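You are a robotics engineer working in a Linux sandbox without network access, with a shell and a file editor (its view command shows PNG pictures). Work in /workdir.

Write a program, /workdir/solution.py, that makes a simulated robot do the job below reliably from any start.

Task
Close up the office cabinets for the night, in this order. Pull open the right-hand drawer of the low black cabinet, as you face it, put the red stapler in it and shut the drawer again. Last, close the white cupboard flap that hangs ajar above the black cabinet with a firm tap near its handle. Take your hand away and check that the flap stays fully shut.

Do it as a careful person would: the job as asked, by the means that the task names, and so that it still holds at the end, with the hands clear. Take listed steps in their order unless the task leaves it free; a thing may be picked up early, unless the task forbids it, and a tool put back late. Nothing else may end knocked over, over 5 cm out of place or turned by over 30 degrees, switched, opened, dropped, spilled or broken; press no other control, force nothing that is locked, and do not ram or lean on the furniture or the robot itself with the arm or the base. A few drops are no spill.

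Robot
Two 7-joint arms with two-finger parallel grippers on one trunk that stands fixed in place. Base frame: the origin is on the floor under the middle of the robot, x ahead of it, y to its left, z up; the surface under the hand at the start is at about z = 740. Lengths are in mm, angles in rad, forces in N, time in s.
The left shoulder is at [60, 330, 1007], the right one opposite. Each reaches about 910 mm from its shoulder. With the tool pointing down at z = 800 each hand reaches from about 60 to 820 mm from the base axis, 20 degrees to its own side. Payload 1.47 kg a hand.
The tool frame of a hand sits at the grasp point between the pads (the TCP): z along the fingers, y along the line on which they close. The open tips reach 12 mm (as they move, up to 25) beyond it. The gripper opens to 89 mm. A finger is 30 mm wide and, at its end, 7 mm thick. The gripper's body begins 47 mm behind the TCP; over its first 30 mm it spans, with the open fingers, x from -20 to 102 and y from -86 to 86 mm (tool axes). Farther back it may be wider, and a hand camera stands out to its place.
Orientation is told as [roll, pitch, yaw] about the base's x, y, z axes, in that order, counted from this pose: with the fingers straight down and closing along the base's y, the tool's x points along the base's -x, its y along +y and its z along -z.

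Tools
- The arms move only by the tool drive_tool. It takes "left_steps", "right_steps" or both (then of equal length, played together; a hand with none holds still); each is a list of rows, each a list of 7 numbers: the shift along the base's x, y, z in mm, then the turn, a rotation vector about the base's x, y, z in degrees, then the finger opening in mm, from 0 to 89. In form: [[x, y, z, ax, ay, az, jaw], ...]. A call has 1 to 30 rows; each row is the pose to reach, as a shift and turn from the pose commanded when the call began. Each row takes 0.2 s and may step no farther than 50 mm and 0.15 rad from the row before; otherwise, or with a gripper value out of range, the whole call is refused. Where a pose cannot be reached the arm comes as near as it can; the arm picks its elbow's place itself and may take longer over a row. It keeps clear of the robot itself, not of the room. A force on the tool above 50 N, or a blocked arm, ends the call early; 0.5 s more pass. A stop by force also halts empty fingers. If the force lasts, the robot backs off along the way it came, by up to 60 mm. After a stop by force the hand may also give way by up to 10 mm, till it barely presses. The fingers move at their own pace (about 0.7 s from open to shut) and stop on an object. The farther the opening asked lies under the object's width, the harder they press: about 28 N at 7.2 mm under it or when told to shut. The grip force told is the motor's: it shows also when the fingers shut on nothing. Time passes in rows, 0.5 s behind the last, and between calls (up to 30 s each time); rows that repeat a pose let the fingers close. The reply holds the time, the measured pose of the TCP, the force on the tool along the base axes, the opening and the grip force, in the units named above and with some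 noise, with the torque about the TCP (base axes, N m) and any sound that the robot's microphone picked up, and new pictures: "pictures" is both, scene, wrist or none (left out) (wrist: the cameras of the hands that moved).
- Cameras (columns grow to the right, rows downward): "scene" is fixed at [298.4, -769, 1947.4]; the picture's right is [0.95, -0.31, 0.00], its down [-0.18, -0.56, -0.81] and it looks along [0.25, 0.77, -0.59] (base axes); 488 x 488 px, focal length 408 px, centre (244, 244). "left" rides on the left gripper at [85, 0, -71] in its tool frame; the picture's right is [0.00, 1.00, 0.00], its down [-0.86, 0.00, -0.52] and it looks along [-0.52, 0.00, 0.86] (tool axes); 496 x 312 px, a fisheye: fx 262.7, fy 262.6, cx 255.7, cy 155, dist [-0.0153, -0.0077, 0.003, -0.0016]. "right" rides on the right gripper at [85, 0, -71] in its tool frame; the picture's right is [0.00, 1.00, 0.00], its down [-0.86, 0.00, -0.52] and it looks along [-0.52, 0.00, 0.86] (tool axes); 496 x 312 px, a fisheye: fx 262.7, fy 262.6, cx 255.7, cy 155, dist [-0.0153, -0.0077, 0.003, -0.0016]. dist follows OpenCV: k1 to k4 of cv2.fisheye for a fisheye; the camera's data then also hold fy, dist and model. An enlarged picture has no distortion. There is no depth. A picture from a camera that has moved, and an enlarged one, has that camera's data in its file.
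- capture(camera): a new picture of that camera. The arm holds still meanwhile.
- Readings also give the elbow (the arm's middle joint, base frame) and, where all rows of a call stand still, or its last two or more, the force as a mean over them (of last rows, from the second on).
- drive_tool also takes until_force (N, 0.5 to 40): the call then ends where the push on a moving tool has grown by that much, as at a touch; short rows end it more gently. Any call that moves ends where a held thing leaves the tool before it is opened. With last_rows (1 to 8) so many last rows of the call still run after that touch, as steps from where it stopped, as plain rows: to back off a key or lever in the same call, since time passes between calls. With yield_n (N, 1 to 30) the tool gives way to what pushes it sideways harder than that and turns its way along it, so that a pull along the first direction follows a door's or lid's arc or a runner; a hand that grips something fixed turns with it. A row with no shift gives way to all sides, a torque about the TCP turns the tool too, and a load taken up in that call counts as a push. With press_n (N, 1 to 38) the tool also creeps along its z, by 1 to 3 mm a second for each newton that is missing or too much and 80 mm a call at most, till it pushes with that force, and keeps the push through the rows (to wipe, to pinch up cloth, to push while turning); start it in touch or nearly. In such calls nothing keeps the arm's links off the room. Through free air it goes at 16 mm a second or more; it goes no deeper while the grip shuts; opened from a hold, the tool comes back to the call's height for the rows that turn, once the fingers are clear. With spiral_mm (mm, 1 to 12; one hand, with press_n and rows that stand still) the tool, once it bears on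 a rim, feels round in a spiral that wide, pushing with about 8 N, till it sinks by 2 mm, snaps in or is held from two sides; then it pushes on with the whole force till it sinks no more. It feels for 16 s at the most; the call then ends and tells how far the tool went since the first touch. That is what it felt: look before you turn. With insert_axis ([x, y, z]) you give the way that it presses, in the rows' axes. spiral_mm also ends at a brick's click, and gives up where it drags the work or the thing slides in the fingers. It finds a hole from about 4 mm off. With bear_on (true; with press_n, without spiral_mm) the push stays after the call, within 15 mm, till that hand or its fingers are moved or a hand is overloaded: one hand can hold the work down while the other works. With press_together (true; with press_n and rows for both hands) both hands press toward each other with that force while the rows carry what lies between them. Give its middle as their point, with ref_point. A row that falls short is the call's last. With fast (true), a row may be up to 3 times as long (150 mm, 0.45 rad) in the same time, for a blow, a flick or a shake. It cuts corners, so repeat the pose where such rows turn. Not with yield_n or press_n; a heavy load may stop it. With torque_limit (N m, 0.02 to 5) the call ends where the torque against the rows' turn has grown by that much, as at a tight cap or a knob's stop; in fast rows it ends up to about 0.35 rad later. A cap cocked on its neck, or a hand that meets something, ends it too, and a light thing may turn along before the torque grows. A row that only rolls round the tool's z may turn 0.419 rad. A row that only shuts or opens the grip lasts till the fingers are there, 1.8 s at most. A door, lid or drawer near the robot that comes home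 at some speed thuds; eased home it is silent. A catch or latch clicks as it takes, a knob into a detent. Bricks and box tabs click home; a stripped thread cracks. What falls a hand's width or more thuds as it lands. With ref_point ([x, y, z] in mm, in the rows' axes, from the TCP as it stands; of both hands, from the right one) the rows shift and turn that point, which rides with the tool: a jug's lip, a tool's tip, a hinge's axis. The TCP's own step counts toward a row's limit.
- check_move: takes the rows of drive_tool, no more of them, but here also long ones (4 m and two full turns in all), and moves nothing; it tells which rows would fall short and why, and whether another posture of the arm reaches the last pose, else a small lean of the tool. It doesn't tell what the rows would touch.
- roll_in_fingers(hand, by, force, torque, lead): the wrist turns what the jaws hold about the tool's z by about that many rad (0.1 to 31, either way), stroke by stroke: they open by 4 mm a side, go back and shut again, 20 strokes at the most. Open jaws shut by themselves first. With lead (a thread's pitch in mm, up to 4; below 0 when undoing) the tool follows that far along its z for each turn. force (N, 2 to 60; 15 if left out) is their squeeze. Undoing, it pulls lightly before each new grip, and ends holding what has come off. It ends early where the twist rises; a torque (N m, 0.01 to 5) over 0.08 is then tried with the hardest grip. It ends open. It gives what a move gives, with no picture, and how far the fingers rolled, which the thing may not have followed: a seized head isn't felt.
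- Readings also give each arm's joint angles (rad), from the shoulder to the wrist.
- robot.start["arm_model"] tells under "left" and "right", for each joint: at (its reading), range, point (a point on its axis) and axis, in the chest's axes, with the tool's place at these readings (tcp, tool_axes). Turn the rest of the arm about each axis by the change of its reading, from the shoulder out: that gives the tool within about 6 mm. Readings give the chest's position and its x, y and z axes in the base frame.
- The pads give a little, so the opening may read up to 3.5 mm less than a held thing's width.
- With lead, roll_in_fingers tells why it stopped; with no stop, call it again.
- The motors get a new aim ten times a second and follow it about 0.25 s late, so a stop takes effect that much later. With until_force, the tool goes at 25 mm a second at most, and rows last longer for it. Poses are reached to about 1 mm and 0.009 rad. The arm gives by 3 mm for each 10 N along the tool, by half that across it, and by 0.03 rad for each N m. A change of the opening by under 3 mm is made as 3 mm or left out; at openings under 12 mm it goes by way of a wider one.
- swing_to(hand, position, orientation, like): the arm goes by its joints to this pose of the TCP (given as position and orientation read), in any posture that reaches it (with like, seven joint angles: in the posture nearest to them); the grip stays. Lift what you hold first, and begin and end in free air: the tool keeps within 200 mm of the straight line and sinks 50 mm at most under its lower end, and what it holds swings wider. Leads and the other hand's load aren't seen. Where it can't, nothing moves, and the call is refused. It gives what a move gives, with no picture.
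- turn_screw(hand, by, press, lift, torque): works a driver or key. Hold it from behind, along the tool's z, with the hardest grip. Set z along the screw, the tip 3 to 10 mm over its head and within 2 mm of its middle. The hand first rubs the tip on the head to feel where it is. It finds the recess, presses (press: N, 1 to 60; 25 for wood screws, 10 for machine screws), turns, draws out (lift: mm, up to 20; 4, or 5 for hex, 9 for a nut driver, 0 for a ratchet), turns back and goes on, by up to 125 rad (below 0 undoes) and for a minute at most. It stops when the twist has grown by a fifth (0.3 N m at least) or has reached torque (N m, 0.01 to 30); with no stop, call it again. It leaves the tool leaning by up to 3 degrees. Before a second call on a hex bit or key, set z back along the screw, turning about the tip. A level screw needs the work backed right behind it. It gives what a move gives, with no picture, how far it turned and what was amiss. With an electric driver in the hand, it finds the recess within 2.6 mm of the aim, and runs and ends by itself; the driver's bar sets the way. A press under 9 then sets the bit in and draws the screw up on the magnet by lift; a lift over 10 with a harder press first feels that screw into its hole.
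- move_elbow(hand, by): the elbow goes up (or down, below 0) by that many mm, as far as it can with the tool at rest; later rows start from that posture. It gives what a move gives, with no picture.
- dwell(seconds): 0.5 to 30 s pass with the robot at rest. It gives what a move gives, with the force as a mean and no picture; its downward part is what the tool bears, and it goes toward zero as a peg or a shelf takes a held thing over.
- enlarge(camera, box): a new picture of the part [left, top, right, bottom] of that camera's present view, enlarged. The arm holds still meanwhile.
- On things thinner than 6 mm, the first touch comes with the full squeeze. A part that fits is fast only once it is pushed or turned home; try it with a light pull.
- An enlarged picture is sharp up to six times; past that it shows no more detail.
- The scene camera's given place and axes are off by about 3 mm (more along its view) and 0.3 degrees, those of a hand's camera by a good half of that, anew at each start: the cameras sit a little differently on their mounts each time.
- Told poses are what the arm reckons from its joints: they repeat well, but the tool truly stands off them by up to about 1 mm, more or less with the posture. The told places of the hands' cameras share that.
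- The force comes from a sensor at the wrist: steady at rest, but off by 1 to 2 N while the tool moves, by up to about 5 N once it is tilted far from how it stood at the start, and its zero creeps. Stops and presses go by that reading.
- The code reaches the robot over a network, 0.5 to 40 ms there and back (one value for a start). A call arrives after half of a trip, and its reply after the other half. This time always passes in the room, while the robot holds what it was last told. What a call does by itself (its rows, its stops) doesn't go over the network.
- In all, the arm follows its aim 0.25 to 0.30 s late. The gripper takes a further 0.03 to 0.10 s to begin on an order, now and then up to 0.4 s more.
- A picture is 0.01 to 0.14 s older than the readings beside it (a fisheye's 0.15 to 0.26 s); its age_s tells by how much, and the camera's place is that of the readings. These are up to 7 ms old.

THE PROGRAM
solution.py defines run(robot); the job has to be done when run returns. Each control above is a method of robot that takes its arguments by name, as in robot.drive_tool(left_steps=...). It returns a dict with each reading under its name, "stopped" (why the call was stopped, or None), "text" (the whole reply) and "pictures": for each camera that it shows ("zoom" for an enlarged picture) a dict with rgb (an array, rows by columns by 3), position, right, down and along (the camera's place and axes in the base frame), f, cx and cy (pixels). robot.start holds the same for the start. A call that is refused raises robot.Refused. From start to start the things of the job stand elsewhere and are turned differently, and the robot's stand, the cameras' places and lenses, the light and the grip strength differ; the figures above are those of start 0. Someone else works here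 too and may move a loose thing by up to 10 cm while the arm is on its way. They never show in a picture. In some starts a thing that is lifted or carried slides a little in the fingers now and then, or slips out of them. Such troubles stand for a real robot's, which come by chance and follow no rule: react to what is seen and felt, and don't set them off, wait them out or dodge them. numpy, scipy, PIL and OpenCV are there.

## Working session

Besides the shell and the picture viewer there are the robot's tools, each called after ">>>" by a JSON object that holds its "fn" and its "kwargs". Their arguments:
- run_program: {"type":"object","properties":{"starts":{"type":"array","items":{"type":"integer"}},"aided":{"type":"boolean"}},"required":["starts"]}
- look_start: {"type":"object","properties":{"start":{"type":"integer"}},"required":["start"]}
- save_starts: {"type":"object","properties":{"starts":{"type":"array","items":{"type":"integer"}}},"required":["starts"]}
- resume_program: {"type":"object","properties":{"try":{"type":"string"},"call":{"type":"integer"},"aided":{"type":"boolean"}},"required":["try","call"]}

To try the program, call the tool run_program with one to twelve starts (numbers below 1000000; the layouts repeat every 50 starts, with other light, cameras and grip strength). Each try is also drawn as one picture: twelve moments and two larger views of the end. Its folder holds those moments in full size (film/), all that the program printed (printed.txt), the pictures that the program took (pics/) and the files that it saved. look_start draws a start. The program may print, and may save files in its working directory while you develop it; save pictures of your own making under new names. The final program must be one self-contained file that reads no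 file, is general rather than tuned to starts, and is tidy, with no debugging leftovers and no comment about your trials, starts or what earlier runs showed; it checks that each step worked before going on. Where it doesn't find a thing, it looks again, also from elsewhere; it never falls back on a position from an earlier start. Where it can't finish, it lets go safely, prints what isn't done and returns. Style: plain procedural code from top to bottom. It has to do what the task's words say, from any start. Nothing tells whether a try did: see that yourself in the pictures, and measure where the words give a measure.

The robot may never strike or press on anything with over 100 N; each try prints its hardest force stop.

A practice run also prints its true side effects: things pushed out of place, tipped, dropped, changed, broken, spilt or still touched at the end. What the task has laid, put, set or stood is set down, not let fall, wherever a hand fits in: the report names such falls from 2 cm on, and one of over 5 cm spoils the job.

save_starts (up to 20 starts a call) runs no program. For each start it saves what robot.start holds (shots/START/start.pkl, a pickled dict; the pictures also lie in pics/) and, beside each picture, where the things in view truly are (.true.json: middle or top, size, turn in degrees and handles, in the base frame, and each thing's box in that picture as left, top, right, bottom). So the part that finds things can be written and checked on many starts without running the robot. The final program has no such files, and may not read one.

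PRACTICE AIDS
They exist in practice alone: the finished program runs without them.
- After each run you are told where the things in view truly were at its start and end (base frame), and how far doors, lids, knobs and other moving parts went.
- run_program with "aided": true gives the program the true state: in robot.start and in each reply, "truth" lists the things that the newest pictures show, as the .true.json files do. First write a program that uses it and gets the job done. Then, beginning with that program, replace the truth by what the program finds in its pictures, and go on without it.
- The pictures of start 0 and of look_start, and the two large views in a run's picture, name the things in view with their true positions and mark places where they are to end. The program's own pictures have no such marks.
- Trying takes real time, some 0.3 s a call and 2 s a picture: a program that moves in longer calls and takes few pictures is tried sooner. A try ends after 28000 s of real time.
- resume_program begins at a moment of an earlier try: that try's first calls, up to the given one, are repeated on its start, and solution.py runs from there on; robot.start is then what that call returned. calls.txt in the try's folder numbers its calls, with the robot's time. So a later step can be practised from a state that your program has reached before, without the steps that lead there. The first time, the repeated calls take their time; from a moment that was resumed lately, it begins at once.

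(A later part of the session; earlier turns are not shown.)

```bash
cd /workdir && cat src/c0_cam.py src/c1_cab.py src/c2_fit.py
```

```text
# ---------------------------------------------------------------- pictures

RED = np.array([1.0, -1.0, 0.0])
BLUE = np.array([0.0, -1.2, 1.0])
# Where else to look from: a shift and a turn of the hand.
OTHER_VIEWS = [((70, 0, 0), 0), ((100, -20, 0), -10), ((-60, -40, 40), 10), ((0, -80, 60), 0)]


def look(job):
    """A picture from the working hand's camera, taken once the arm has come to rest."""
    job.now = job.robot.dwell(seconds=0.5)
    return job.robot.capture(camera=job.side)["pictures"][job.side]


def pictures_from(job, *views):
    """Pictures from these poses and, for as long as more are asked for, from others near them."""
    for (shift, turn), view in product([((0, 0, 0), 0), *OTHER_VIEWS], views):
        if travel(job, shifted(turned_about(view, view[:3, 3], turn), shift)):
            yield look(job)


def camera_axes(picture):
    return np.array([picture["right"], picture["down"], picture["along"]])


def bent(picture, angle):
    """How far from the centre, in focal lengths, a ray at this angle meets the picture."""
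    if picture.get("model") != "fisheye":
        return np.tan(np.minimum(angle, 1.5))
    angle = np.minimum(angle, 1.5)
    return angle * np.polyval([*picture["dist"][::-1], 1.0], angle ** 2)


def project(picture, points):
    """The pixels (column, row) at which points in the base frame are seen."""
    local = (points - picture["position"]) @ camera_axes(picture).T
    aside = np.hypot(local[..., 0], local[..., 1]) + 1e-9
    scale = bent(picture, np.arctan2(aside, local[..., 2])) / aside
    focal = np.array([picture["f"], picture.get("fy", picture["f"])])
    return local[..., :2] * scale[..., None] * focal + (picture["cx"] - 0.5, picture["cy"] - 0.5)


def sight_lines(picture, pixels):
    """Unit directions in the base frame along which these pixels look."""
    focal = np.array([picture["f"], picture.get("fy", picture["f"])])
    flat = (pixels - np.array([picture["cx"] - 0.5, picture["cy"] - 0.5])) / focal
    aside = np.linalg.norm(flat, axis=-1, keepdims=True) + 1e-9
    angles = np.linspace(0, 1.4, 500)
    angle = np.interp(aside, bent(picture, angles), angles)
    return np.concatenate([flat / aside * np.sin(angle), np.cos(angle)], -1) @ camera_axes(picture)


def log_brightness(picture, blur):
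    return np.log(cv2.GaussianBlur(picture["rgb"].mean(2).astype(np.float32), (0, 0), blur) + 6)


def values_at(job, picture, image, points):
    """What an image made from the picture holds where points in the cabinet's frame are seen."""
    pixels = project(picture, carry(job.cabinet, points))
    return ndimage.map_coordinates(image, [pixels[..., 1], pixels[..., 0]], order=1, mode="nearest")


def hidden_by_arms(job, picture):
    """Which pixels the arms and fingers may cover, and the picture's rim, all with a margin."""
    height, width = picture["rgb"].shape[:2]
    lines = sight_lines(picture, np.dstack(np.meshgrid(np.arange(width), np.arange(height))))
    hidden = np.ones((height, width), bool)
    hidden[1:-1, 1:-1] = False
    for side, arm in job.arms.items():
        middles, radii = body_balls(arm, joints_now(job, side), reading(job, "grip_width", side))
        middles += (told_pose(job, side) - tool_pose(arm, joints_now(job, side)))[:3, 3]
        for middle, radius in zip(middles - picture["position"], radii):
            if np.linalg.norm(middle) > 2 * radius:
                hidden |= lines @ middle > np.sqrt(middle @ middle - radius ** 2)
    return cv2.dilate(hidden.astype(np.uint8), np.ones((15, 15))) > 0


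def coloured_patches(picture, colour):
    """The border pixels of the patches of a colour (weights of red, green, blue), strongest first.

    A border lies where the colour has half of its strength nearby, so that shaded parts still count.
    """
    rgb = cv2.GaussianBlur(picture["rgb"].astype(np.float32), (0, 0), 0.9)
    excess = rgb @ colour
    nearby = ndimage.grey_dilation(excess, 9)
    cores, count = ndimage.label(ndimage.binary_opening(excess > 0.25 * (rgb.max(2) + 12), iterations=2))
    weights = ndimage.sum(excess, cores, np.arange(1, count + 1))
    for label in np.argsort(-weights)[:6] + 1:
        core = cores == label
        usual = np.percentile(excess[core], 70)
        level = np.clip(nearby, usual / 2, usual)
        patches = ndimage.label(ndimage.binary_opening(excess > 0.45 * level, np.ones((3, 3))))[0]
        patch = patches == np.bincount(patches[core], patches[core] > 0).argmax()
        if 80 < patch.sum() < patch.size / 3:
            yield np.argwhere(patch & ~ndimage.binary_erosion(patch))[:, ::-1]


def outline_of(job, picture, pixels, hidden):
    """How far a patch reaches in each direction across the line of sight to it.

    Directions in which something hidden may be cutting the patch short are marked as cut,
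    and so are a few that lie between such directions. Reflections on the fingers don't count.
    """
    lines = sight_lines(picture, pixels) @ job.cabinet[:3, :3]
    sight = lines.mean(0) / np.linalg.norm(lines.mean(0))
    lengthwise = np.linalg.svd(lines - np.outer(lines @ sight, sight), full_matrices=False)[2][0]
    around = np.radians(np.arange(0, 360, 10))
    directions = np.outer(np.cos(around), lengthwise) + np.outer(np.sin(around), np.cross(sight, lengthwise))
    reach = lines @ directions.T / (lines @ sight)[:, None]
    outermost = reach > reach.max(0) - 1 / picture["f"]
    covered = hidden[pixels[:, 1], pixels[:, 0]]
    return SimpleNamespace(eye=carry(np.linalg.inv(job.cabinet), picture["position"]), sight=sight,
                           lengthwise=lengthwise, directions=directions,
                           reach=reach[~covered].max(0, initial=-1),
                           cut=ndimage.grey_closing(outermost[covered].any(0), 7, mode="wrap"))


def outlines_in(job, picture, colour):
    hidden = hidden_by_arms(job, picture)
    return [outline_of(job, picture, pixels, hidden) for pixels in coloured_patches(picture, colour)]


def outline_misfit(outline, points):
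    """By how many mm the hull of the points stands out from the outline, in each direction."""
    lines = points - outline.eye
    depth = np.maximum(lines @ outline.sight, 20)
    misfit = ((lines @ outline.directions.T / depth[:, None]).max(0) - outline.reach) * depth.mean()
    return np.where(outline.cut, np.minimum(misfit, 0), misfit)


# ---------------------------------------------------------------- finding the cabinet

# How light the room's parts look, from 0 for the black fronts to 1 for white.
SHADES = {"counter": 0.18, "fronts": 0.0, "binders": 0.48, "archive": 0.18, "cupboards": 1.0,
          "flap": 1.0, "wall": 1.0, "tall cupboard": 1.0, "bottles": 0.8}
# Further parts that show where the cabinet stands: their frame, box and shade.
LANDMARKS = {
    "floor": (frame(), (-3000, 820, -3000, 600, -50, 0), 0.18),
    "end wall": (frame(), (820, 900, -3000, 600, 0, 900), 0.58),
    "window": (frame(), (820, 900, -3000, 600, 900, 2400), 1.1),
    "table top": (frame(), (-15, 655, -1700, -228, 715, 742), 0.33),
    "price list": (frame((-368, 122, COUNTER_Z), 84), (-75, 75, -105, 105, 0, 8), 1.0),
    "service log": (frame((-738, 122, COUNTER_Z)), (-140, 140, -100, 100, 0, 12), 0.7),
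    "meter's head": (frame((105, -496, 740), -60), (-60, 60, -75, 60, 110, 230), 0.85),
}
OTHER_SHADE = 0.7
LEAST_ROOM_MATCH = 0.5
LEAST_HANDLE_CONTRAST = 0.35


def shade_samples(job, picture, spacing):
    """The eye, and a grid of sight lines past the arms with the standardised brightness on each."""
    free = np.argwhere(~hidden_by_arms(job, picture)[spacing // 2::spacing, spacing // 2::spacing])
    rows, columns = (free * spacing + spacing // 2).T
    brightness = log_brightness(picture, spacing / 4)[rows, columns]
    return (picture["position"], sight_lines(picture, np.c_[columns, rows]),
            (brightness - brightness.mean()) / brightness.std())


def room_view(job, picture):
    """A picture's coarse and fine samples. The arms must still stand as they do in it."""
    return [shade_samples(job, picture, spacing) for spacing in (20, 5)]


def likeness(parts, samples, places, heading):
    """For each place of the cabinet, how well the room's dark and white parts match one picture."""
    eye, lines, brightness = samples
    turn, nearest, shades = frame(heading=heading)[:3, :3], np.inf, OTHER_SHADE
    for to_box, low, high, shade in parts:
        eyes = carry(to_box, (eye - places) @ turn).T[:, :, None]
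        slowness = 1 / (to_box[:3, :3] @ turn.T @ lines.T + 1e-9)[:, None]
        first, second = ((side[:, None, None] - eyes) * slowness for side in (low, high))
        enter, leave = np.minimum(first, second).max(0), np.maximum(first, second).min(0)
        hit = (0 < enter) & (enter < leave) & (enter < nearest)
        nearest, shades = np.where(hit, enter, nearest), np.where(hit, shade, shades)
    return shades @ brightness / len(brightness) / (shades.std(1) + 0.02)


def rough_cabinet(job, views):
    """The cabinet's frame to a few cm from the room's dark and white parts, and how well they match."""
    room = room_boxes(job)
    frames, boxes, shades = zip(*[(*room[name], shade) for name, shade in SHADES.items()], *LANDMARKS.values())
    parts = list(zip(*packed(zip(frames, boxes)), shades))
    coarse, fine = zip(*views)

    def mismatch(pictures, places, heading):
        return -np.mean([likeness(parts, samples, places, heading) for samples in pictures], 0)

    stands = np.array(list(product(range(-900, 301, 60), range(-800, -300, 60), [0])))
    guesses = []
    for heading in range(-120, 121, 6):
        places = carry(frame(heading=heading), -stands)
        scores = mismatch(coarse, places, heading)
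        guesses.append((scores.min(), *places[scores.argmin(), :2], heading))
    fits = [minimize(lambda guess: mismatch(fine, np.array([[*guess[:2], 0]]), guess[2])[0], first,
                     method="Nelder-Mead", options={"initial_simplex": first + np.diag([40, 40, 4, 0])[:, :3],
                                                    "xatol": 0.5, "fatol": 1e-3})
            for first in np.array(sorted(guesses))[:4, 1:]]
    best = min(fits, key=lambda fit: fit.fun)
    return frame((*best.x[:2], 0), best.x[2]), -best.fun


def handle_contrast(job, picture, image, guesses):
    """How clearly a bright bow handle stands out at each guess of (x, y, heading)."""
    bar = [((x, 0, HANDLE_Z), (0, 11, 0)) for x in np.linspace(-88, 88, 17)]
    posts = [((x, y, HANDLE_Z), (11, 0, 0)) for x in (-100, 100) for y in (11, 15, 19, 23, 27)]
    middles, aside = np.array(bar + posts).transpose(1, 0, 2)
    points = np.array([middles, middles - aside, middles + aside])
    turns = Rotation.from_euler("z", guesses[:, 2:], degrees=True).as_matrix()
    points = np.einsum("gij,spj->sgpi", turns, points) + (guesses * (1, 1, 0))[:, None]
    on, *beside = values_at(job, picture, image, points)
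    return (on - np.maximum(*beside)).mean(1)


def find_handle(job, view, xs, ys, headings):
    """The pose on the floor under the drawer's handle, sought near these guesses."""
    guesses = np.array(list(product(xs, ys, headings)), float)
    for picture in pictures_from(job, view):
        image = log_brightness(picture, 1.2)
        first = guesses[handle_contrast(job, picture, image, guesses).argmax()]
        fit = minimize(lambda guess: -handle_contrast(job, picture, image, guess[None])[0], first,
                       method="Nelder-Mead",
                       options={"initial_simplex": first + np.diag([2, 2, 1, 0])[:, :3], "xatol": 0.05})
        if -fit.fun > LEAST_HANDLE_CONTRAST:
            return frame((*fit.x[:2], 0), fit.x[2])
    raise Trouble("the drawer's handle is not to be seen")


def find_cabinet(job):
    """Find the cabinet roughly with all cameras, then closely by its drawer's handle."""
    cameras = ("scene", "left", "right")
    at_start = supposing(job, now=job.robot.start)
    views = [room_view(at_start, job.robot.start["pictures"][camera]) for camera in cameras]
    for _ in range(3):
        cabinet, match = rough_cabinet(job, views)
        if match > LEAST_ROOM_MATCH:
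            job.cabinet, near = cabinet, range(-60, 61, 4)
            with suppress(Trouble):
                job.cabinet = cabinet @ find_handle(job, OVERVIEW, near, near, range(-8, 9, 2))
                go_to_overview(job)
                return
        views += [room_view(job, job.robot.capture(camera=camera)["pictures"][camera]) for camera in cameras]
    raise Trouble("the cabinet is not to be seen")


def measure_drawer(job):
    view = shifted(OVERVIEW, (0, -0.7 * job.drawer_out, 0))
    job.drawer_out = max(0.0, -find_handle(job, view, range(-12, 13, 4), range(-380, 21, 3), [0])[1, 3])


# ---------------------------------------------------------------- finding the stapler and the hole punch

# The red arm's cross-sections from mouth to hinge: x, half width, z of bottom, shoulder and top.
RED_ARM_SECTIONS = [(-67, 7, 48, 55, 56), (-60, 14.5, 49, 55, 59), (-32, 17, 45, 54, 59), (0, 17.6, 40, 52, 57.5),
                    (35, 17, 35, 46, 51), (67, 15, 31, 39.5, 43), (71, 7, 32, 40, 41)]
RED_ARM = np.array([(x, side * share * half, z) for x, half, *heights in RED_ARM_SECTIONS
                    for share, z in zip((1, 1, 0.55), heights) for side in (-1, 1)])
BLUE_LEVER = np.array([(side * x, y, z) for x, y, z in [(49, -62, 84), (54, -40, 75), (49, 37, 41), (50, -23, 36)]
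                       for side in (-1, 1)])
LARGEST_MISFIT = 4.0
SAME_PLACE = 12.0


def resting(roll):
    """The stapler's frame when it rests at the origin, upright (roll 0) or on a side (roll 90 or -90)."""
    pose = frame((0, 0, STAPLER_WIDTH / 2 if roll else 25))
    pose[:3, :3] = Rotation.from_euler("x", roll, degrees=True).as_matrix()
    return pose @ frame((0, 0, -25))


def fit_outline(outline, shape, rest, surface):
    """The poses of a shape resting on a surface that fit the outline, end for end, with their misfits."""
    points = carry(rest, shape)
    ends = outline.sight + 0.01 * np.outer((-1, 1), outline.lengthwise)
    ends = outline.eye + ends * (surface + points[:, 2].mean() - outline.eye[2]) / np.minimum(ends[:, 2:], -0.05)
    along = np.degrees(np.arctan2(*(ends[1] - ends[0])[1::-1]))

    def placed(guess):
        return frame((*guess[:2], surface), guess[2])

    for heading in (along, along + 180):
        middle = ends.mean(0) - carry(frame(heading=heading), points.mean(0))
        fit = least_squares(lambda guess: outline_misfit(outline, carry(placed(guess), points)),
                            (*middle[:2], heading), max_nfev=30)
        yield np.sqrt(np.sum(fit.fun ** 2) / np.sum(~outline.cut)), placed(fit.x) @ rest


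def in_drawer(job, pose):
    """Whether a pose lies on the part of the drawer's floor that can be seen."""
    x, y, z = pose[:3, 3]
    return z < HANDLE_Z and abs(x) < 190 and 50 - job.drawer_out < y < 70


def on_counter(pose):
    x, y, z = pose[:3, 3]
    return z > HANDLE_Z and abs(x) < 500 and 15 < y < 400


def sightings(job, picture, colour, shape, rolls, largest_cut):
    """The poses on the counter or in the drawer in which a coloured shape fits the picture, best first."""
    outlines = outlines_in(job, picture, colour)
    fits = [fit for outline, roll, surface in product(outlines, rolls, (COUNTER_Z, DRAWER_FLOOR_Z))
            if outline.cut.mean() < largest_cut for fit in fit_outline(outline, shape, resting(roll), surface)]
    return [pose for misfit, pose in sorted(fits, key=lambda fit: fit[0])
            if (on_counter(pose) and misfit < LARGEST_MISFIT)
            or (in_drawer(job, pose) and misfit < 2 * LARGEST_MISFIT)]


def stapler_seen(job, picture):
    """Note where the stapler is, and the hole punch beside it, if the picture shows them whole."""
    job.punch = next(iter(sightings(job, picture, BLUE, BLUE_LEVER, [0], 0.3)), job.punch)
    poses = sightings(job, picture, RED, RED_ARM, (0, 90, -90), 0.3)
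    job.stapler = next(iter(poses), job.stapler)
    return bool(poses)


def find_stapler(job):
    """Look for the stapler on the counter and in the drawer."""
    go_to_overview(job)
    pictures = pictures_from(job, OVERVIEW, shifted(OVERVIEW, (0, -140, -40)))
    if not any(stapler_seen(job, picture) for picture in pictures):
        raise Trouble("the stapler is not to be seen")


def apart(first, second):
    """How far the stapler's ends lie apart in two poses."""
    ends = [(-STAPLER_LENGTH / 2, 0, 25), (STAPLER_LENGTH / 2, 0, 25)]
    return np.linalg.norm(carry(first, ends) - carry(second, ends), axis=1).max()


def stapler_stayed(job, picture, tolerance=SAME_PLACE):
    """Whether a close picture shows the stapler where it is expected. If so, its pose is refined."""
    roll = 90 * round(job.stapler[2, 1])
    for pose in sightings(job, picture, RED, RED_ARM, [roll], 0.9):
        if apart(pose, job.stapler) < tolerance:
            job.stapler = pose
            return True
    # From very near, hardly any of its outline may be free. Then it is enough that no red lies beside it.
    expected = carry(job.stapler, RED_ARM)
    return any(outline.cut.mean() >= 0.9 and outline_misfit(outline, expected).min() > -tolerance / 2
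               for outline in outlines_in(job, picture, RED)[:1])


def red_shift(job, earlier, picture):
    """By how many pixels the red patch's border has moved since an earlier picture, apart from near the fingers."""
    hidden = hidden_by_arms(job, picture)
    borders = [next(coloured_patches(each, RED), np.zeros((1, 2), int)) for each in (earlier, picture)]
    return max(cdist(border[~hidden[border[:, 1], border[:, 0]]], other).min(1).max(initial=0)
               for border, other in (borders, borders[::-1]))


# ---------------------------------------------------------------- seeing how the flap stands

FLAP_VIEW = hand_pose((-400, -30, 1490), 80, 0)
LEAST_EDGE_CONTRAST = 0.2
LEAST_JOINT_WIDTH = 1.8


def joint_width(job, picture):
    """How wide the dark joint beside the flap's lower right corner looks, in mm.

    It is seen at a slant, so that the flap covers it unless it is fully home.
    """
    xs, zs = np.meshgrid(FLAP_WIDTH / 2 + np.arange(-40, 40, 0.5), np.arange(10, 85) - FLAP_HEIGHT)
    points = carry(flap_frame(0), np.dstack([xs, 0 * xs, zs]))
    profile = values_at(job, picture, picture["rgb"].mean(2), points).mean(0)
    darkness = 1 - profile / ndimage.grey_closing(profile, 50)
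    return 20 * ndimage.uniform_filter1d(darkness, 40)[30:-30].max()


def measure_flap(job):
    """Note the flap's angle from where its bright face ends. It is 0 only if the joint shows, too."""
    angles = np.arange(0, 35, 0.25)
    sides = [[(x, 0, z - FLAP_HEIGHT) for x in range(-280, 281, 10)] for z in (4, -4)]
    points = np.stack([carry(flap_frame(angle), sides) for angle in angles], 1)
    for picture in pictures_from(job, FLAP_VIEW):
        above, below = values_at(job, picture, log_brightness(picture, 1.0), points)
        # Edges lower down in the picture may belong to things on the counter, and count for less.
        contrast = (above - below).mean(1) - 0.005 * angles
        angle = angles[contrast.argmax()]
        if contrast.max() > LEAST_EDGE_CONTRAST:
            shut = angle < 3 and joint_width(job, picture) > LEAST_JOINT_WIDTH
            job.flap_angle = 0.0 if shut else max(angle, 0.5)
            return
    raise Trouble("the flap is not to be seen")
```

```bash
cd /workdir && cat runs/095_start813/trace.txt | cut -c1-220 | head -120; ls runs/095_start813; cat tools/res557.py
```

```text
   play l t12 n31 [ -90. -100. 1191.] miss 1 F [-0.2  0.2 -0.1] T [ 0.06 -0.01 -0.01] w 88.9 q [-0.1 -1.2  0.1  2.6 -0.7  0.9  1. ]   
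   play l t14 n1 [ -90. -100. 1189.] miss 1 F [ 0.   0.6 -0.2] T [ 0.03  0.   -0.03] w 88.9 q [-0.1 -1.2  0.1  2.7 -0.7  1.   1. ]   
find_cabinet #0  [435. 526.   0.] h0 r0 TRUE stapler [  3. 214. 955.] h-2 r0 tilt 0; handle [  3.   2. 858.] out 0.0; flap 20.0
   play l t17 n11 [-89. -52. 878.] miss 0 F [-0.6  0.1  0.5] T [ 0.    0.03 -0.09] w 37.8 q [-0.3 -0.3  0.5  3.  -1.5  1.1  1.1]   
   play l t20 n2 [-73.  -8. 861.] miss 0 F [-0.4  0.4  0.4] T [ 0.01  0.02 -0.08] w 37.8 q [-0.4 -0.2  0.4  2.9 -1.8  1.1  1.2] {'until_force': 8}  
   play l t21 n3 [-73.  -7. 862.] miss 1 F [ 0.2 -0.3  0.5] T [-0.07 -0.66  0.29] w 12.1 q [-0.4 -0.1  0.4  2.9 -1.8  1.1  1.3] {'yield_n': 4}  
   play l t34 n20 [ -74. -306.  862.] miss 2 F [-0.4  4.5  2.3] T [ 0.   -0.8   0.33] w 12.1 q [ 0.2  0.4  0.8  2.3 -1.   1.8  1.4] {'until_force': 25}  
   play l t35 n3 [ -73. -306.  862.] miss 0 F [-0.6  0.6  0.4] T [-0.01  0.02 -0.11] w 37.4 q [ 0.2  0.4  0.8  2.3 -1.   1.8  1.4]   
   play l t37 n7 [-148. -348. 1041.] miss 2 F [-0.3  0.6  0.6] T [-0.02  0.06 -0.06] w 37.4 q [ 0.2 -0.2  1.   2.3 -0.7  1.9  0.9]   
   play l t40 n11 [ -90. -309. 1190.] miss 0 F [-0.1  0.1 -0.1] T [0.06 0.   0.01] w 88.9 q [ 0.1 -0.8  0.6  2.3 -0.6  1.4  1.5]   
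measure_drawer #1  297.9 TRUE stapler [  3. 214. 955.] h-2 r0 tilt 0; handle [   3. -296.  858.] out 298.5; flap 20.0
   play l t43 n6 [ -90. -100. 1190.] miss 1 F [-0.4 -0.2  0.6] T [0.01 0.04 0.  ] w 88.9 q [ 0.2 -1.2  0.   2.6 -0.9  1.1  1.1]   
   swing l t44 [ -90. -100. 1190.] asked [-0.07 -1.22  0.11  2.66 -0.7   0.98  0.98] q [-0.08 -1.22  0.12  2.66 -0.7   0.97  0.97]  
   play l t45 n1 [ -90. -100. 1189.] miss 1 F [-0.  -0.3  0.1] T [0.07 0.02 0.04] w 88.9 q [-0.1 -1.2  0.1  2.7 -0.7  1.   1. ]   
stapler_seen #2 True [  2. 209. 955.] h-1 r0 TRUE stapler [  3. 214. 955.] h-2 r0 tilt 0; handle [   3. -296.  858.] out 298.5; flap 20.0
find_stapler #2  ('[  2. 209. 955.] h-1 r0', 'punch', '[-166.  163.  955.] h19 r0') TRUE stapler [  3. 214. 955.] h-2 r0 tilt 0; handle [   3. -296.  858.] out 298.5; flap 20.0
   play l t54 n10 [  -7.  168. 1104.] miss 1 F [-0.1 -0.2  0.3] T [0.02 0.01 0.  ] w 80.0 q [ 0.2 -0.2 -0.8  2.  -0.6  1.1 -0.5]   
stapler_stayed #3 True [  2. 213. 955.] h-1 r0 TRUE stapler [  3. 214. 955.] h-2 r0 tilt 0; handle [   3. -296.  858.] out 298.5; flap 20.0
   play l t58 n2 [  -5.  189. 1049.] miss 1 F [-0.3 -0.3 -0.2] T [ 0.08 -0.02  0.  ] w 80.0 q [ 0.2 -0.2 -0.9  2.1 -0.5  0.9 -0.5] {'until_force': 4}  
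stapler_stayed #4 True [  2. 213. 955.] h-2 r0 TRUE stapler [  3. 214. 955.] h-2 r0 tilt 0; handle [   3. -296.  858.] out 298.5; flap 20.0
   play l t61 n2 [   0.  210. 1010.] miss 1 F [-0.4 -0.3  0.4] T [ 0.04 -0.01 -0.01] w 80.0 q [ 0.2 -0.  -0.9  2.1 -0.4  0.7 -0.6] {'until_force': 4}  
stapler_stayed #5 True [  2. 214. 955.] h-2 r0 TRUE stapler [  3. 214. 955.] h-2 r0 tilt 0; handle [   3. -296.  858.] out 298.5; flap 20.0
   play l t64 n3 [   1.  209. 1010.] miss 0 F [-0.3  0.2  0.4] T [ 0.01 -0.01 -0.02] w 36.3 q [ 0.2 -0.  -0.9  2.1 -0.4  0.7 -0.6]   
stapler_stayed #6 True [  3. 217. 955.] h-6 r0 TRUE stapler [  3. 214. 955.] h-2 r0 tilt 0; handle [   3. -296.  858.] out 298.5; flap 20.0
   play l t66 n1 [   0.  209. 1022.] miss 0 F [-0.4  0.  -2.4] T [ 0.03  0.   -0.02] w 36.3 q [ 0.2 -0.  -0.9  2.1 -0.4  0.7 -0.6]   
lift_stapler #7 True (36.3, 27.4, 'lean28 pitch62 h55') TRUE stapler [  3. 214. 967.] h-2 r0 tilt 0; handle [   3. -296.  858.] out 298.5; flap 20.0
   play l t70 n10 [ -13.   73. 1022.] miss 1 F [-0.3  0.3 -2.1] T [-0.05  0.01 -0.02] w 36.3 q [ 0.2 -0.1 -0.6  2.1 -0.6  1.3  0.4]   
   play l t71 n20 [ -12.   74. 1011.] miss 184 F [ 0.6  0.8 -0.3] T [-0.14  0.04  0.01] w 35.9 q [ 0.2 -0.1 -0.6  2.1 -0.6  1.3  0.4] {'until_force': 4} stopped in row 3 (left hand): the force on the tool changed by as m
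   play l t73 n3 [ -12.   74. 1010.] miss 1 F [-0.4  0.3  0.2] T [-0.03 -0.04 -0.03] w 80.0 q [ 0.2 -0.1 -0.6  2.1 -0.6  1.3  0.4]   
   play l t74 n3 [   4.   39. 1103.] miss 1 F [-0.8  0.2  0. ] T [-0.01 -0.07 -0.05] w 80.0 q [ 0.3 -0.1 -0.5  1.8 -0.5  1.5  0.4]   
   play l t76 n8 [ -90. -100. 1189.] miss 1 F [-0.5  0.8 -0.5] T [ 0.06 -0.06 -0.09] w 88.9 q [ 0.2 -1.2 -0.   2.6 -0.9  1.2  1.2]   
   swing l t77 [ -90. -100. 1189.] asked [-0.07 -1.22  0.11  2.66 -0.7   0.98  0.98] q [-0.09 -1.22  0.12  2.66 -0.69  0.97  0.97]  
   play l t78 n1 [ -90. -100. 1190.] miss 0 F [-0.3  0.4 -0.5] T [ 0.07 -0.05 -0.04] w 88.9 q [-0.1 -1.2  0.1  2.7 -0.7  1.   1. ]   
stapler_seen #8 True [-15.  77. 955.] h36 r0 TRUE stapler [-14.  79. 955.] h37 r0 tilt 0; handle [   3. -296.  858.] out 298.5; flap 20.0
find_stapler #8  ('[-15.  77. 955.] h36 r0', 'punch', '[-166.  163.  955.] h19 r0') TRUE stapler [-14.  79. 955.] h37 r0 tilt 0; handle [   3. -296.  858.] out 298.5; flap 20.0
   play l t81 n6 [ -23.   71. 1085.] miss 1 F [ 0.   0.  -0.1] T [0.02 0.01 0.03] w 80.0 q [ 0.1 -0.5 -0.6  2.2 -0.4  1.1  0.3]   
stapler_stayed #9 True [-15.  79. 955.] h36 r0 TRUE stapler [-14.  79. 955.] h37 r0 tilt 0; handle [   3. -296.  858.] out 298.5; flap 20.0
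   play l t85 n2 [ -14.   80. 1028.] miss 0 F [-0.3  0.2 -0.1] T [-0.01 -0.03  0.01] w 80.0 q [ 0.2 -0.4 -0.7  2.3 -0.4  0.9  0.3] {'until_force': 4}  
stapler_stayed #10 True [-14.  79. 955.] h36 r0 TRUE stapler [-14.  79. 955.] h37 r0 tilt 0; handle [   3. -296.  858.] out 298.5; flap 20.0
   play l t88 n2 [ -3.  88. 985.] miss 1 F [-0.4 -0.1 -0.7] T [ 0.05 -0.06  0.01] w 80.0 q [ 0.2 -0.3 -0.8  2.3 -0.4  0.8  0.2] {'until_force': 4}  
stapler_stayed #11 True [-14.  80. 955.] h36 r0 TRUE stapler [-14.  79. 955.] h37 r0 tilt 0; handle [   3. -296.  858.] out 298.5; flap 20.0
   play l t91 n3 [ -3.  88. 985.] miss 0 F [ 0.1 -0.  -0.5] T [ 0.02 -0.02  0.04] w 37.8 q [ 0.2 -0.3 -0.8  2.3 -0.4  0.8  0.2]   
stapler_stayed #12 True [-15.  80. 955.] h36 r0 TRUE stapler [-14.  80. 955.] h37 r0 tilt 0; handle [   3. -296.  858.] out 298.5; flap 20.0
   play l t93 n1 [ -2.  88. 997.] miss 1 F [-0.2  0.1 -2.7] T [ 0.02 -0.03  0.01] w 37.8 q [ 0.2 -0.3 -0.8  2.3 -0.4  0.8  0.2]   
lift_stapler #13 True (37.8, 27.7, 'lean1 pitch72 h30') TRUE stapler [-13.  80. 967.] h37 r0 tilt 0; handle [   3. -296.  858.] out 298.5; flap 20.0
   play l t96 n12 [ 12. -97. 978.] miss 56 F [-0.5 -0.5 -0.2] T [ 0.1  -0.07  0.02] w 0.0 q [ 0.2 -0.5 -0.4  2.5 -0.4  0.8  0.7]  stopped in row 10 (left hand): the held thing left the tool; the commanded pose is now the
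   play l t98 n3 [ 12. -97. 978.] miss 0 F [-0.2 -0.1 -0.4] T [ 0.04 -0.03  0.02] w 79.6 q [ 0.2 -0.5 -0.4  2.5 -0.4  0.8  0.7]   
   play l t100 n4 [  -7. -112. 1077.] miss 1 F [-0.1 -0.1 -0.4] T [ 0.05 -0.03  0.02] w 79.6 q [ 0.2 -0.6 -0.3  2.3 -0.4  1.2  0.7]   
   play l t101 n6 [ -90. -100. 1190.] miss 0 F [-0.1  0.4 -0.6] T [ 0.1  -0.04 -0.04] w 88.9 q [ 0.  -1.2  0.1  2.7 -0.8  1.   1. ]   
   play l t102 n1 [ -90. -100. 1190.] miss 0 F [-0.2  0.5 -0.5] T [ 0.07 -0.05 -0.05] w 88.9 q [ 0.  -1.2  0.1  2.6 -0.8  1.   1. ]   
stapler_seen #14 True [ -4. -89. 812.] h35 r0 TRUE stapler [ -1. -88. 812.] h35 r0 tilt 0; handle [   3. -296.  858.] out 298.4; flap 20.0
find_stapler #14  ('[ -4. -89. 812.] h35 r0', 'punch', '[-166.  163.  955.] h19 r0') TRUE stapler [ -1. -88. 812.] h35 r0 tilt 0; handle [   3. -296.  858.] out 298.4; flap 20.0
   play l t106 n8 [  3. -84. 943.] miss 1 F [-0.3  0.1 -0.5] T [ 0.01 -0.03  0.01] w 79.6 q [ 0.3 -0.3 -0.5  2.4 -0.3  0.9  0.5]   
stapler_stayed #15 True [ -2. -88. 812.] h34 r0 TRUE stapler [ -1. -88. 812.] h35 r0 tilt 0; handle [   3. -296.  858.] out 298.4; flap 20.0
   play l t110 n2 [  7. -82. 885.] miss 0 F [ 0.1  0.1 -0.1] T [0.   0.01 0.01] w 79.6 q [ 0.3 -0.2 -0.6  2.5 -0.2  0.7  0.5] {'until_force': 4}  
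stapler_stayed #16 True [ -2. -88. 812.] h34 r0 TRUE stapler [ -1. -88. 812.] h35 r0 tilt 0; handle [   3. -296.  858.] out 298.4; flap 20.0
   play l t113 n2 [ 11. -80. 839.] miss 1 F [-0.4 -0.1 -0.6] T [ 0.03 -0.05  0.01] w 79.6 q [ 0.3 -0.1 -0.6  2.5 -0.1  0.6  0.4] {'until_force': 4}  
stapler_stayed #17 True [ -2. -88. 812.] h34 r0 TRUE stapler [ -1. -88. 812.] h35 r0 tilt 0; handle [   3. -296.  858.] out 298.4; flap 20.0
   play l t116 n3 [ 11. -80. 840.] miss 0 F [-0.1  0.3 -0.4] T [ 0.02 -0.02 -0.05] w 37.8 q [ 0.3 -0.1 -0.6  2.5 -0.1  0.6  0.4]   
stapler_stayed #18 True [ -2. -88. 812.] h34 r0 TRUE stapler [ -1. -88. 812.] h34 r0 tilt 0; handle [   3. -297.  858.] out 298.5; flap 20.0
   play l t117 n1 [ 10. -80. 851.] miss 1 F [-0.4 -0.6 -2.9] T [ 0.09 -0.04  0.01] w 37.8 q [ 0.3 -0.1 -0.6  2.5 -0.2  0.6  0.4]   
lift_stapler #19 True (37.8, 27.8, 'lean0 pitch85 h-115') TRUE stapler [ -2. -88. 824.] h34 r0 tilt 0; handle [   3. -297.  858.] out 298.5; flap 20.0
   play l t119 n2 [ 12. -98. 852.] miss 0 F [ 0.1  0.1 -2.6] T [0.01 0.01 0.01] w 37.8 q [ 0.3 -0.1 -0.6  2.5 -0.2  0.6  0.5]   
   play l t121 n3 [ 13. -98. 841.] miss 14 F [-0.1 -0.1 -2.6] T [ 0.04 -0.02  0.01] w 37.8 q [ 0.3 -0.1 -0.6  2.5 -0.1  0.6  0.5] {'until_force': 4} stopped in row 3 (left hand): the force on the tool changed by as much 
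   play l t122 n3 [ 12. -98. 841.] miss 1 F [-0.  -0.1 -0.4] T [0.03 0.   0.01] w 80.3 q [ 0.3 -0.1 -0.6  2.6 -0.1  0.6  0.5]   
   play l t124 n4 [   6. -102.  944.] miss 0 F [-0.5 -0.5 -0.2] T [ 0.06 -0.05  0.01] w 80.3 q [ 0.3 -0.3 -0.5  2.4 -0.2  0.9  0.6]   
   play l t126 n8 [ -90.  -99. 1189.] miss 1 F [-0.4 -0.2 -0.8] T [ 0.16 -0.1  -0.01] w 88.5 q [ 0.  -1.2  0.1  2.7 -0.8  1.   1. ]   
   play l t127 n1 [ -89. -101. 1190.] miss 1 F [ 0.   0.  -0.6] T [ 0.11 -0.03  0.02] w 88.5 q [ 0.  -1.2  0.1  2.6 -0.8  1.   1. ]   
stapler_seen #20 True [  -2. -106.  812.] h35 r0 TRUE stapler [   1. -106.  812.] h35 r0 tilt 0; handle [   3. -297.  858.] out 298.5; flap 20.0
find_stapler #20  ('[  -2. -106.  812.] h35 r0', 'punch', '[-166.  163.  955.] h19 r0') TRUE stapler [   1. -106.  812.] h35 r0 tilt 0; handle [   3. -297.  858.] out 298.5; flap 20.0
   play l t129 n1 [ -90. -100. 1191.] miss 1 F [-0.4  0.   0. ] T [ 0.06 -0.01 -0.01] w 88.5 q [ 0.  -1.2  0.1  2.6 -0.8  1.   1. ]   
   play l t133 n11 [ -78. -348.  887.] miss 1 F [-0.1  0.4  0.6] T [-0.02  0.04 -0.03] w 37.4 q [ 0.1  0.4  0.9  2.2 -0.8  1.7  1.2]   
   play l t136 n2 [ -72. -305.  862.] miss 1 F [-0.7  0.   0.5] T [ 0.01  0.   -0.09] w 37.4 q [ 0.   0.3  0.9  2.3 -0.9  1.6  1.2] {'until_force': 8}  
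   play l t138 n3 [ -72. -304.  863.] miss 1 F [-0.4  2.5  0.3] T [ 0.03 -0.62  0.27] w 10.9 q [ 0.   0.3  0.9  2.3 -0.9  1.6  1.3] {'yield_n': 4}  
   play l t151 n21 [-72.  -6. 863.] miss 14 F [-0.  -0.2  0. ] T [-0.01 -0.58  0.42] w 10.5 q [-0.5 -0.2  0.4  2.8 -1.5  0.9  1.1] {'until_force': 16} stopped in row 21 (left hand): the force on the tool changed by as mu
   play l t152 n3 [-72.  -6. 863.] miss 0 F [-0.4  0.4  0.1] T [ 0.03  0.01 -0.06] w 37.8 q [-0.5 -0.2  0.4  2.8 -1.5  0.9  1. ]   
   play l t154 n7 [-140.  -44. 1050.] miss 1 F [-0.9 -0.4  0.1] T [ 0.1  -0.03 -0.1 ] w 37.8 q [-0.1 -1.1  0.3  2.9 -0.9  1.3  0.2]   
   play l t157 n10 [ -90. -100. 1190.] miss 0 F [-0.4  0.3 -0.3] T [ 0.07 -0.04 -0.04] w 88.5 q [-0.2 -1.2  0.2  2.7 -0.6  0.9  0.9]   
measure_drawer #21  0.1 TRUE stapler [  1. 193. 812.] h35 r0 tilt 0; handle [  3.   2. 858.] out 0.0; flap 20.0
   play l t159 n1 [ -89. -100. 1190.] miss 1 F [-0.5  0.  -0.3] T [ 0.09 -0.04 -0.02] w 88.5 q [-0.2 -1.2  0.2  2.7 -0.6  0.9  0.9]   
   play l t161 n11 [-400.  -30. 1491.] miss 1 F [-0.8  0.4  0.7] T [ 0.    0.04 -0.16] w 88.5 q [-0.5 -1.4  0.   2.1 -1.   1.2  0.6]   
measure_flap #22  19.75 TRUE stapler [  1. 193. 812.] h35 r0 tilt 0; handle [  3.   2. 858.] out 0.0; flap 20.0
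   play l t164 n6 [-220.   69. 1496.] miss 1 F [-0.9  0.1  0.3] T [ 0.06  0.03 -0.16] w 0.0 q [-0.6 -0.9  0.   2.  -1.2  0.9  0.9]   
   play l t166 n9 [-219.   68. 1495.] miss 2 F [-0.5  1.   0. ] T [ 0.09  0.02 -0.15] w 0.0 q [-0.6 -0.9  0.   2.  -1.2  0.9  0.9] {'fast': True}  ['heard: thud']
   play l t171 n6 [-399.  -30. 1490.] miss 1 F [-0.2  1.3  0.1] T [ 0.08  0.04 -0.11] w 88.9 q [-0.5 -1.4  0.   2.1 -1.   1.2  0.6]   
joint_width #23 2.6465660064638086  TRUE stapler [  1. 193. 812.] h35 r0 tilt 0; handle [  3.   2. 858.] out 0.0; flap -0.0
measure_flap #23  0.0 TRUE stapler [  1. 193. 812.] h35 r0 tilt 0; handle [  3.   2. 858.] out 0.0; flap -0.0
calls.txt
data.pkl
film
film.png
pics
printed.txt
solution.py
trace.txt

def _run(robot):
    job=SimpleNamespace(robot=robot,now=robot.start,arms=pickle.load(open('/workdir/tmp/arms.pkl','rb')),side='left',jaw=89.,postures={},failed_holds=[],slipped=False,cabinet=frame((754,-7,0),-45),drawer_out=295.,flap_angle=20.,stapler=None,punch=None)
    job.rests={'right':told_pose(job,'right'),'left':frame((327.2,330.2,1229.4))}; job.rests['left'][:3,:3]=TOOL_AT_ZERO
    for name,step in STEPS[2:]: print(name,trouble_in(job,step))
```

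```bash
cd /workdir && for r in 094_start737 094_start746 095_start832 095_start857; do echo == $r; grep -n -A60 "held thing left" runs/$r/trace.txt | grep -E "held thing|find_stapler|lift_stapler" | cut -c1-170; done; grep -n "left the tool" -B2 -A4 runs/095_start813/calls.txt | cut -c1-200; sed -n 1,200p runs/095_start813/calls.txt | cut -c1-100 | sed -n 45,70p
```

```text
== 094_start737
47:   play l t97 n12 [ -12. -115.  943.] miss 21 F [-0.3  0.8  0.6] T [-0.11  0.1  -0.09] w 0.0 q [ 0.9  0.6 -0.3  1.5 -0.3  0.5  0.8]  stopped in row 11 (left hand): the
53-find_stapler #14  ('[ 23. -81. 812.] h-137 r0', 'punch', '[-172.  165.  955.] h21 r0') TRUE stapler [ 24. -80. 812.] h-138 r0 tilt 0; handle [   2. -295.  858.] out 29
62-lift_stapler #18 False (38.0, 28.0, 'lean0 pitch72 h-125') TRUE stapler [ 23. -79. 812.] h-138 r0 tilt 0; handle [   2. -295.  858.] out 296.4; flap 20.0
69-find_stapler #19  ('[ 21. -79. 812.] h-138 r0', 'punch', '[-172.  165.  955.] h20 r0') TRUE stapler [ 23. -79. 812.] h-138 r0 tilt 0; handle [   2. -295.  858.] out 29
78-lift_stapler #23 False (38.0, 28.6, 'lean0 pitch72 h-124') TRUE stapler [ 21. -77. 812.] h-139 r0 tilt 0; handle [   2. -294.  858.] out 296.2; flap 20.0
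85-find_stapler #24  ('[ 20. -78. 812.] h-138 r0', 'punch', '[-171.  165.  955.] h20 r0') TRUE stapler [ 21. -77. 812.] h-139 r0 tilt 0; handle [   2. -294.  858.] out 29
95-lift_stapler #29 True (38.0, 27.7, 'lean1 pitch62 h-114') TRUE stapler [ 21. -75. 823.] h-139 r0 tilt 0; handle [   2. -294.  858.] out 295.9; flap 20.0
103-find_stapler #30  ('[  -2. -105.  812.] h-138 r0', 'punch', '[-171.  166.  955.] h20 r0') TRUE stapler [  -0. -105.  812.] h-139 r0 tilt 0; handle [   2. -294.  858.]
== 094_start746
28:   play l t66 n14 [  9. -94. 931.] miss 1 F [ 0.1 -0.  -0.1] T [ 0.01  0.   -0.01] w 0.0 q [ 1.   0.6 -0.4  1.5 -0.4  0.7  1.1]  stopped in row 14 (left hand): the hel
34-find_stapler #8  ('[ -12. -103.  812.] h51 r0', 'punch', '[-171.  164.  955.] h20 r0') TRUE stapler [ -13. -101.  812.] h51 r0 tilt 0; handle [  -3. -295.  858.] out 2
50-lift_stapler #16 True (37.8, 27.6, 'lean1 pitch72 h-113') TRUE stapler [-58. -95. 824.] h67 r0 tilt 0; handle [  -3. -295.  858.] out 296.7; flap 20.0
58-find_stapler #17  ('[   0. -110.  812.] h38 r0', 'punch', '[-170.  164.  955.] h20 r0') TRUE stapler [  -1. -109.  812.] h38 r0 tilt 0; handle [  -3. -295.  858.] out 
== 095_start832
46:   play l t93 n12 [ -14. -113.  992.] miss 66 F [-0.1  0.8  0.3] T [-0.06  0.08 -0.07] w 0.0 q [ 0.9  0.6 -0.3  1.3 -0.1  0.8  0.3]  stopped in row 9 (left hand): the 
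52-find_stapler #14  ('[  18. -105.  831.] h-159 r-90', 'punch', '[-166.  163.  955.] h20 r0') TRUE stapler [  23. -120.  811.] h-158 r0 tilt 91; handle [  -1. -294.  858
62-lift_stapler #19 True (46.8, 28.1, 'lean2 pitch85 h-114') TRUE stapler [  23. -122.  823.] h-158 r0 tilt 91; handle [  -1. -294.  858.] out 296.8; flap 20.0
72-find_stapler #21  ('[-79. -84. 831.] h-155 r-90', 'punch', '[-167.  158.  955.] h20 r0') TRUE stapler [-73. -99. 811.] h-155 r0 tilt 91; handle [  -1. -294.  858.] out
== 095_start857
65:   play l t127 n12 [ -55. -109.  938.] miss 8 F [ 0.1 -0.  -0.2] T [0.01 0.02 0.02] w 0.0 q [ 0.8  0.6 -0.3  1.4  0.1  0.8 -0.1]  stopped in row 12 (left hand): the he
71-find_stapler #21  ('[-42. -52. 831.] h30 r-90', 'punch', '[-170.  166.  955.] h19 r0') TRUE stapler [-51. -40. 811.] h-163 r0 tilt 91; handle [  -4. -297.  858.] out 2
81-lift_stapler #26 True (52.8, 23.1, 'lean17 pitch54 h-107') TRUE stapler [-55. -32. 821.] h-156 r0 tilt 92; handle [  -4. -297.  858.] out 296.6; flap 20.0
89-find_stapler #27  ('[  -5. -104.  831.] h-160 r90', 'punch', '[-170.  166.  955.] h19 r0') TRUE stapler [ -9. -89. 811.] h-160 r0 tilt 91; handle [  -4. -297.  858.] o
45 81.0 s drive_tool
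46 82.0 s dwell
47 82.0 s capture
48 84.9 s drive_tool
49 86.0 s dwell
50 86.0 s capture
51 88.4 s drive_tool
52 89.4 s dwell
53 89.4 s capture
54 91.0 s drive_tool
55 92.0 s dwell
56 92.0 s capture
57 93.0 s drive_tool
58 94.0 s dwell
59 94.0 s capture
60 96.4 s drive_tool
61 98.2 s drive_tool
62 99.5 s drive_tool
63 101.3 s drive_tool
64 102.0 s drive_tool
65 103.0 s dwell
66 103.0 s capture
67 105.5 s drive_tool
68 106.5 s dwell
69 106.5 s capture
70 109.5 s drive_tool
```

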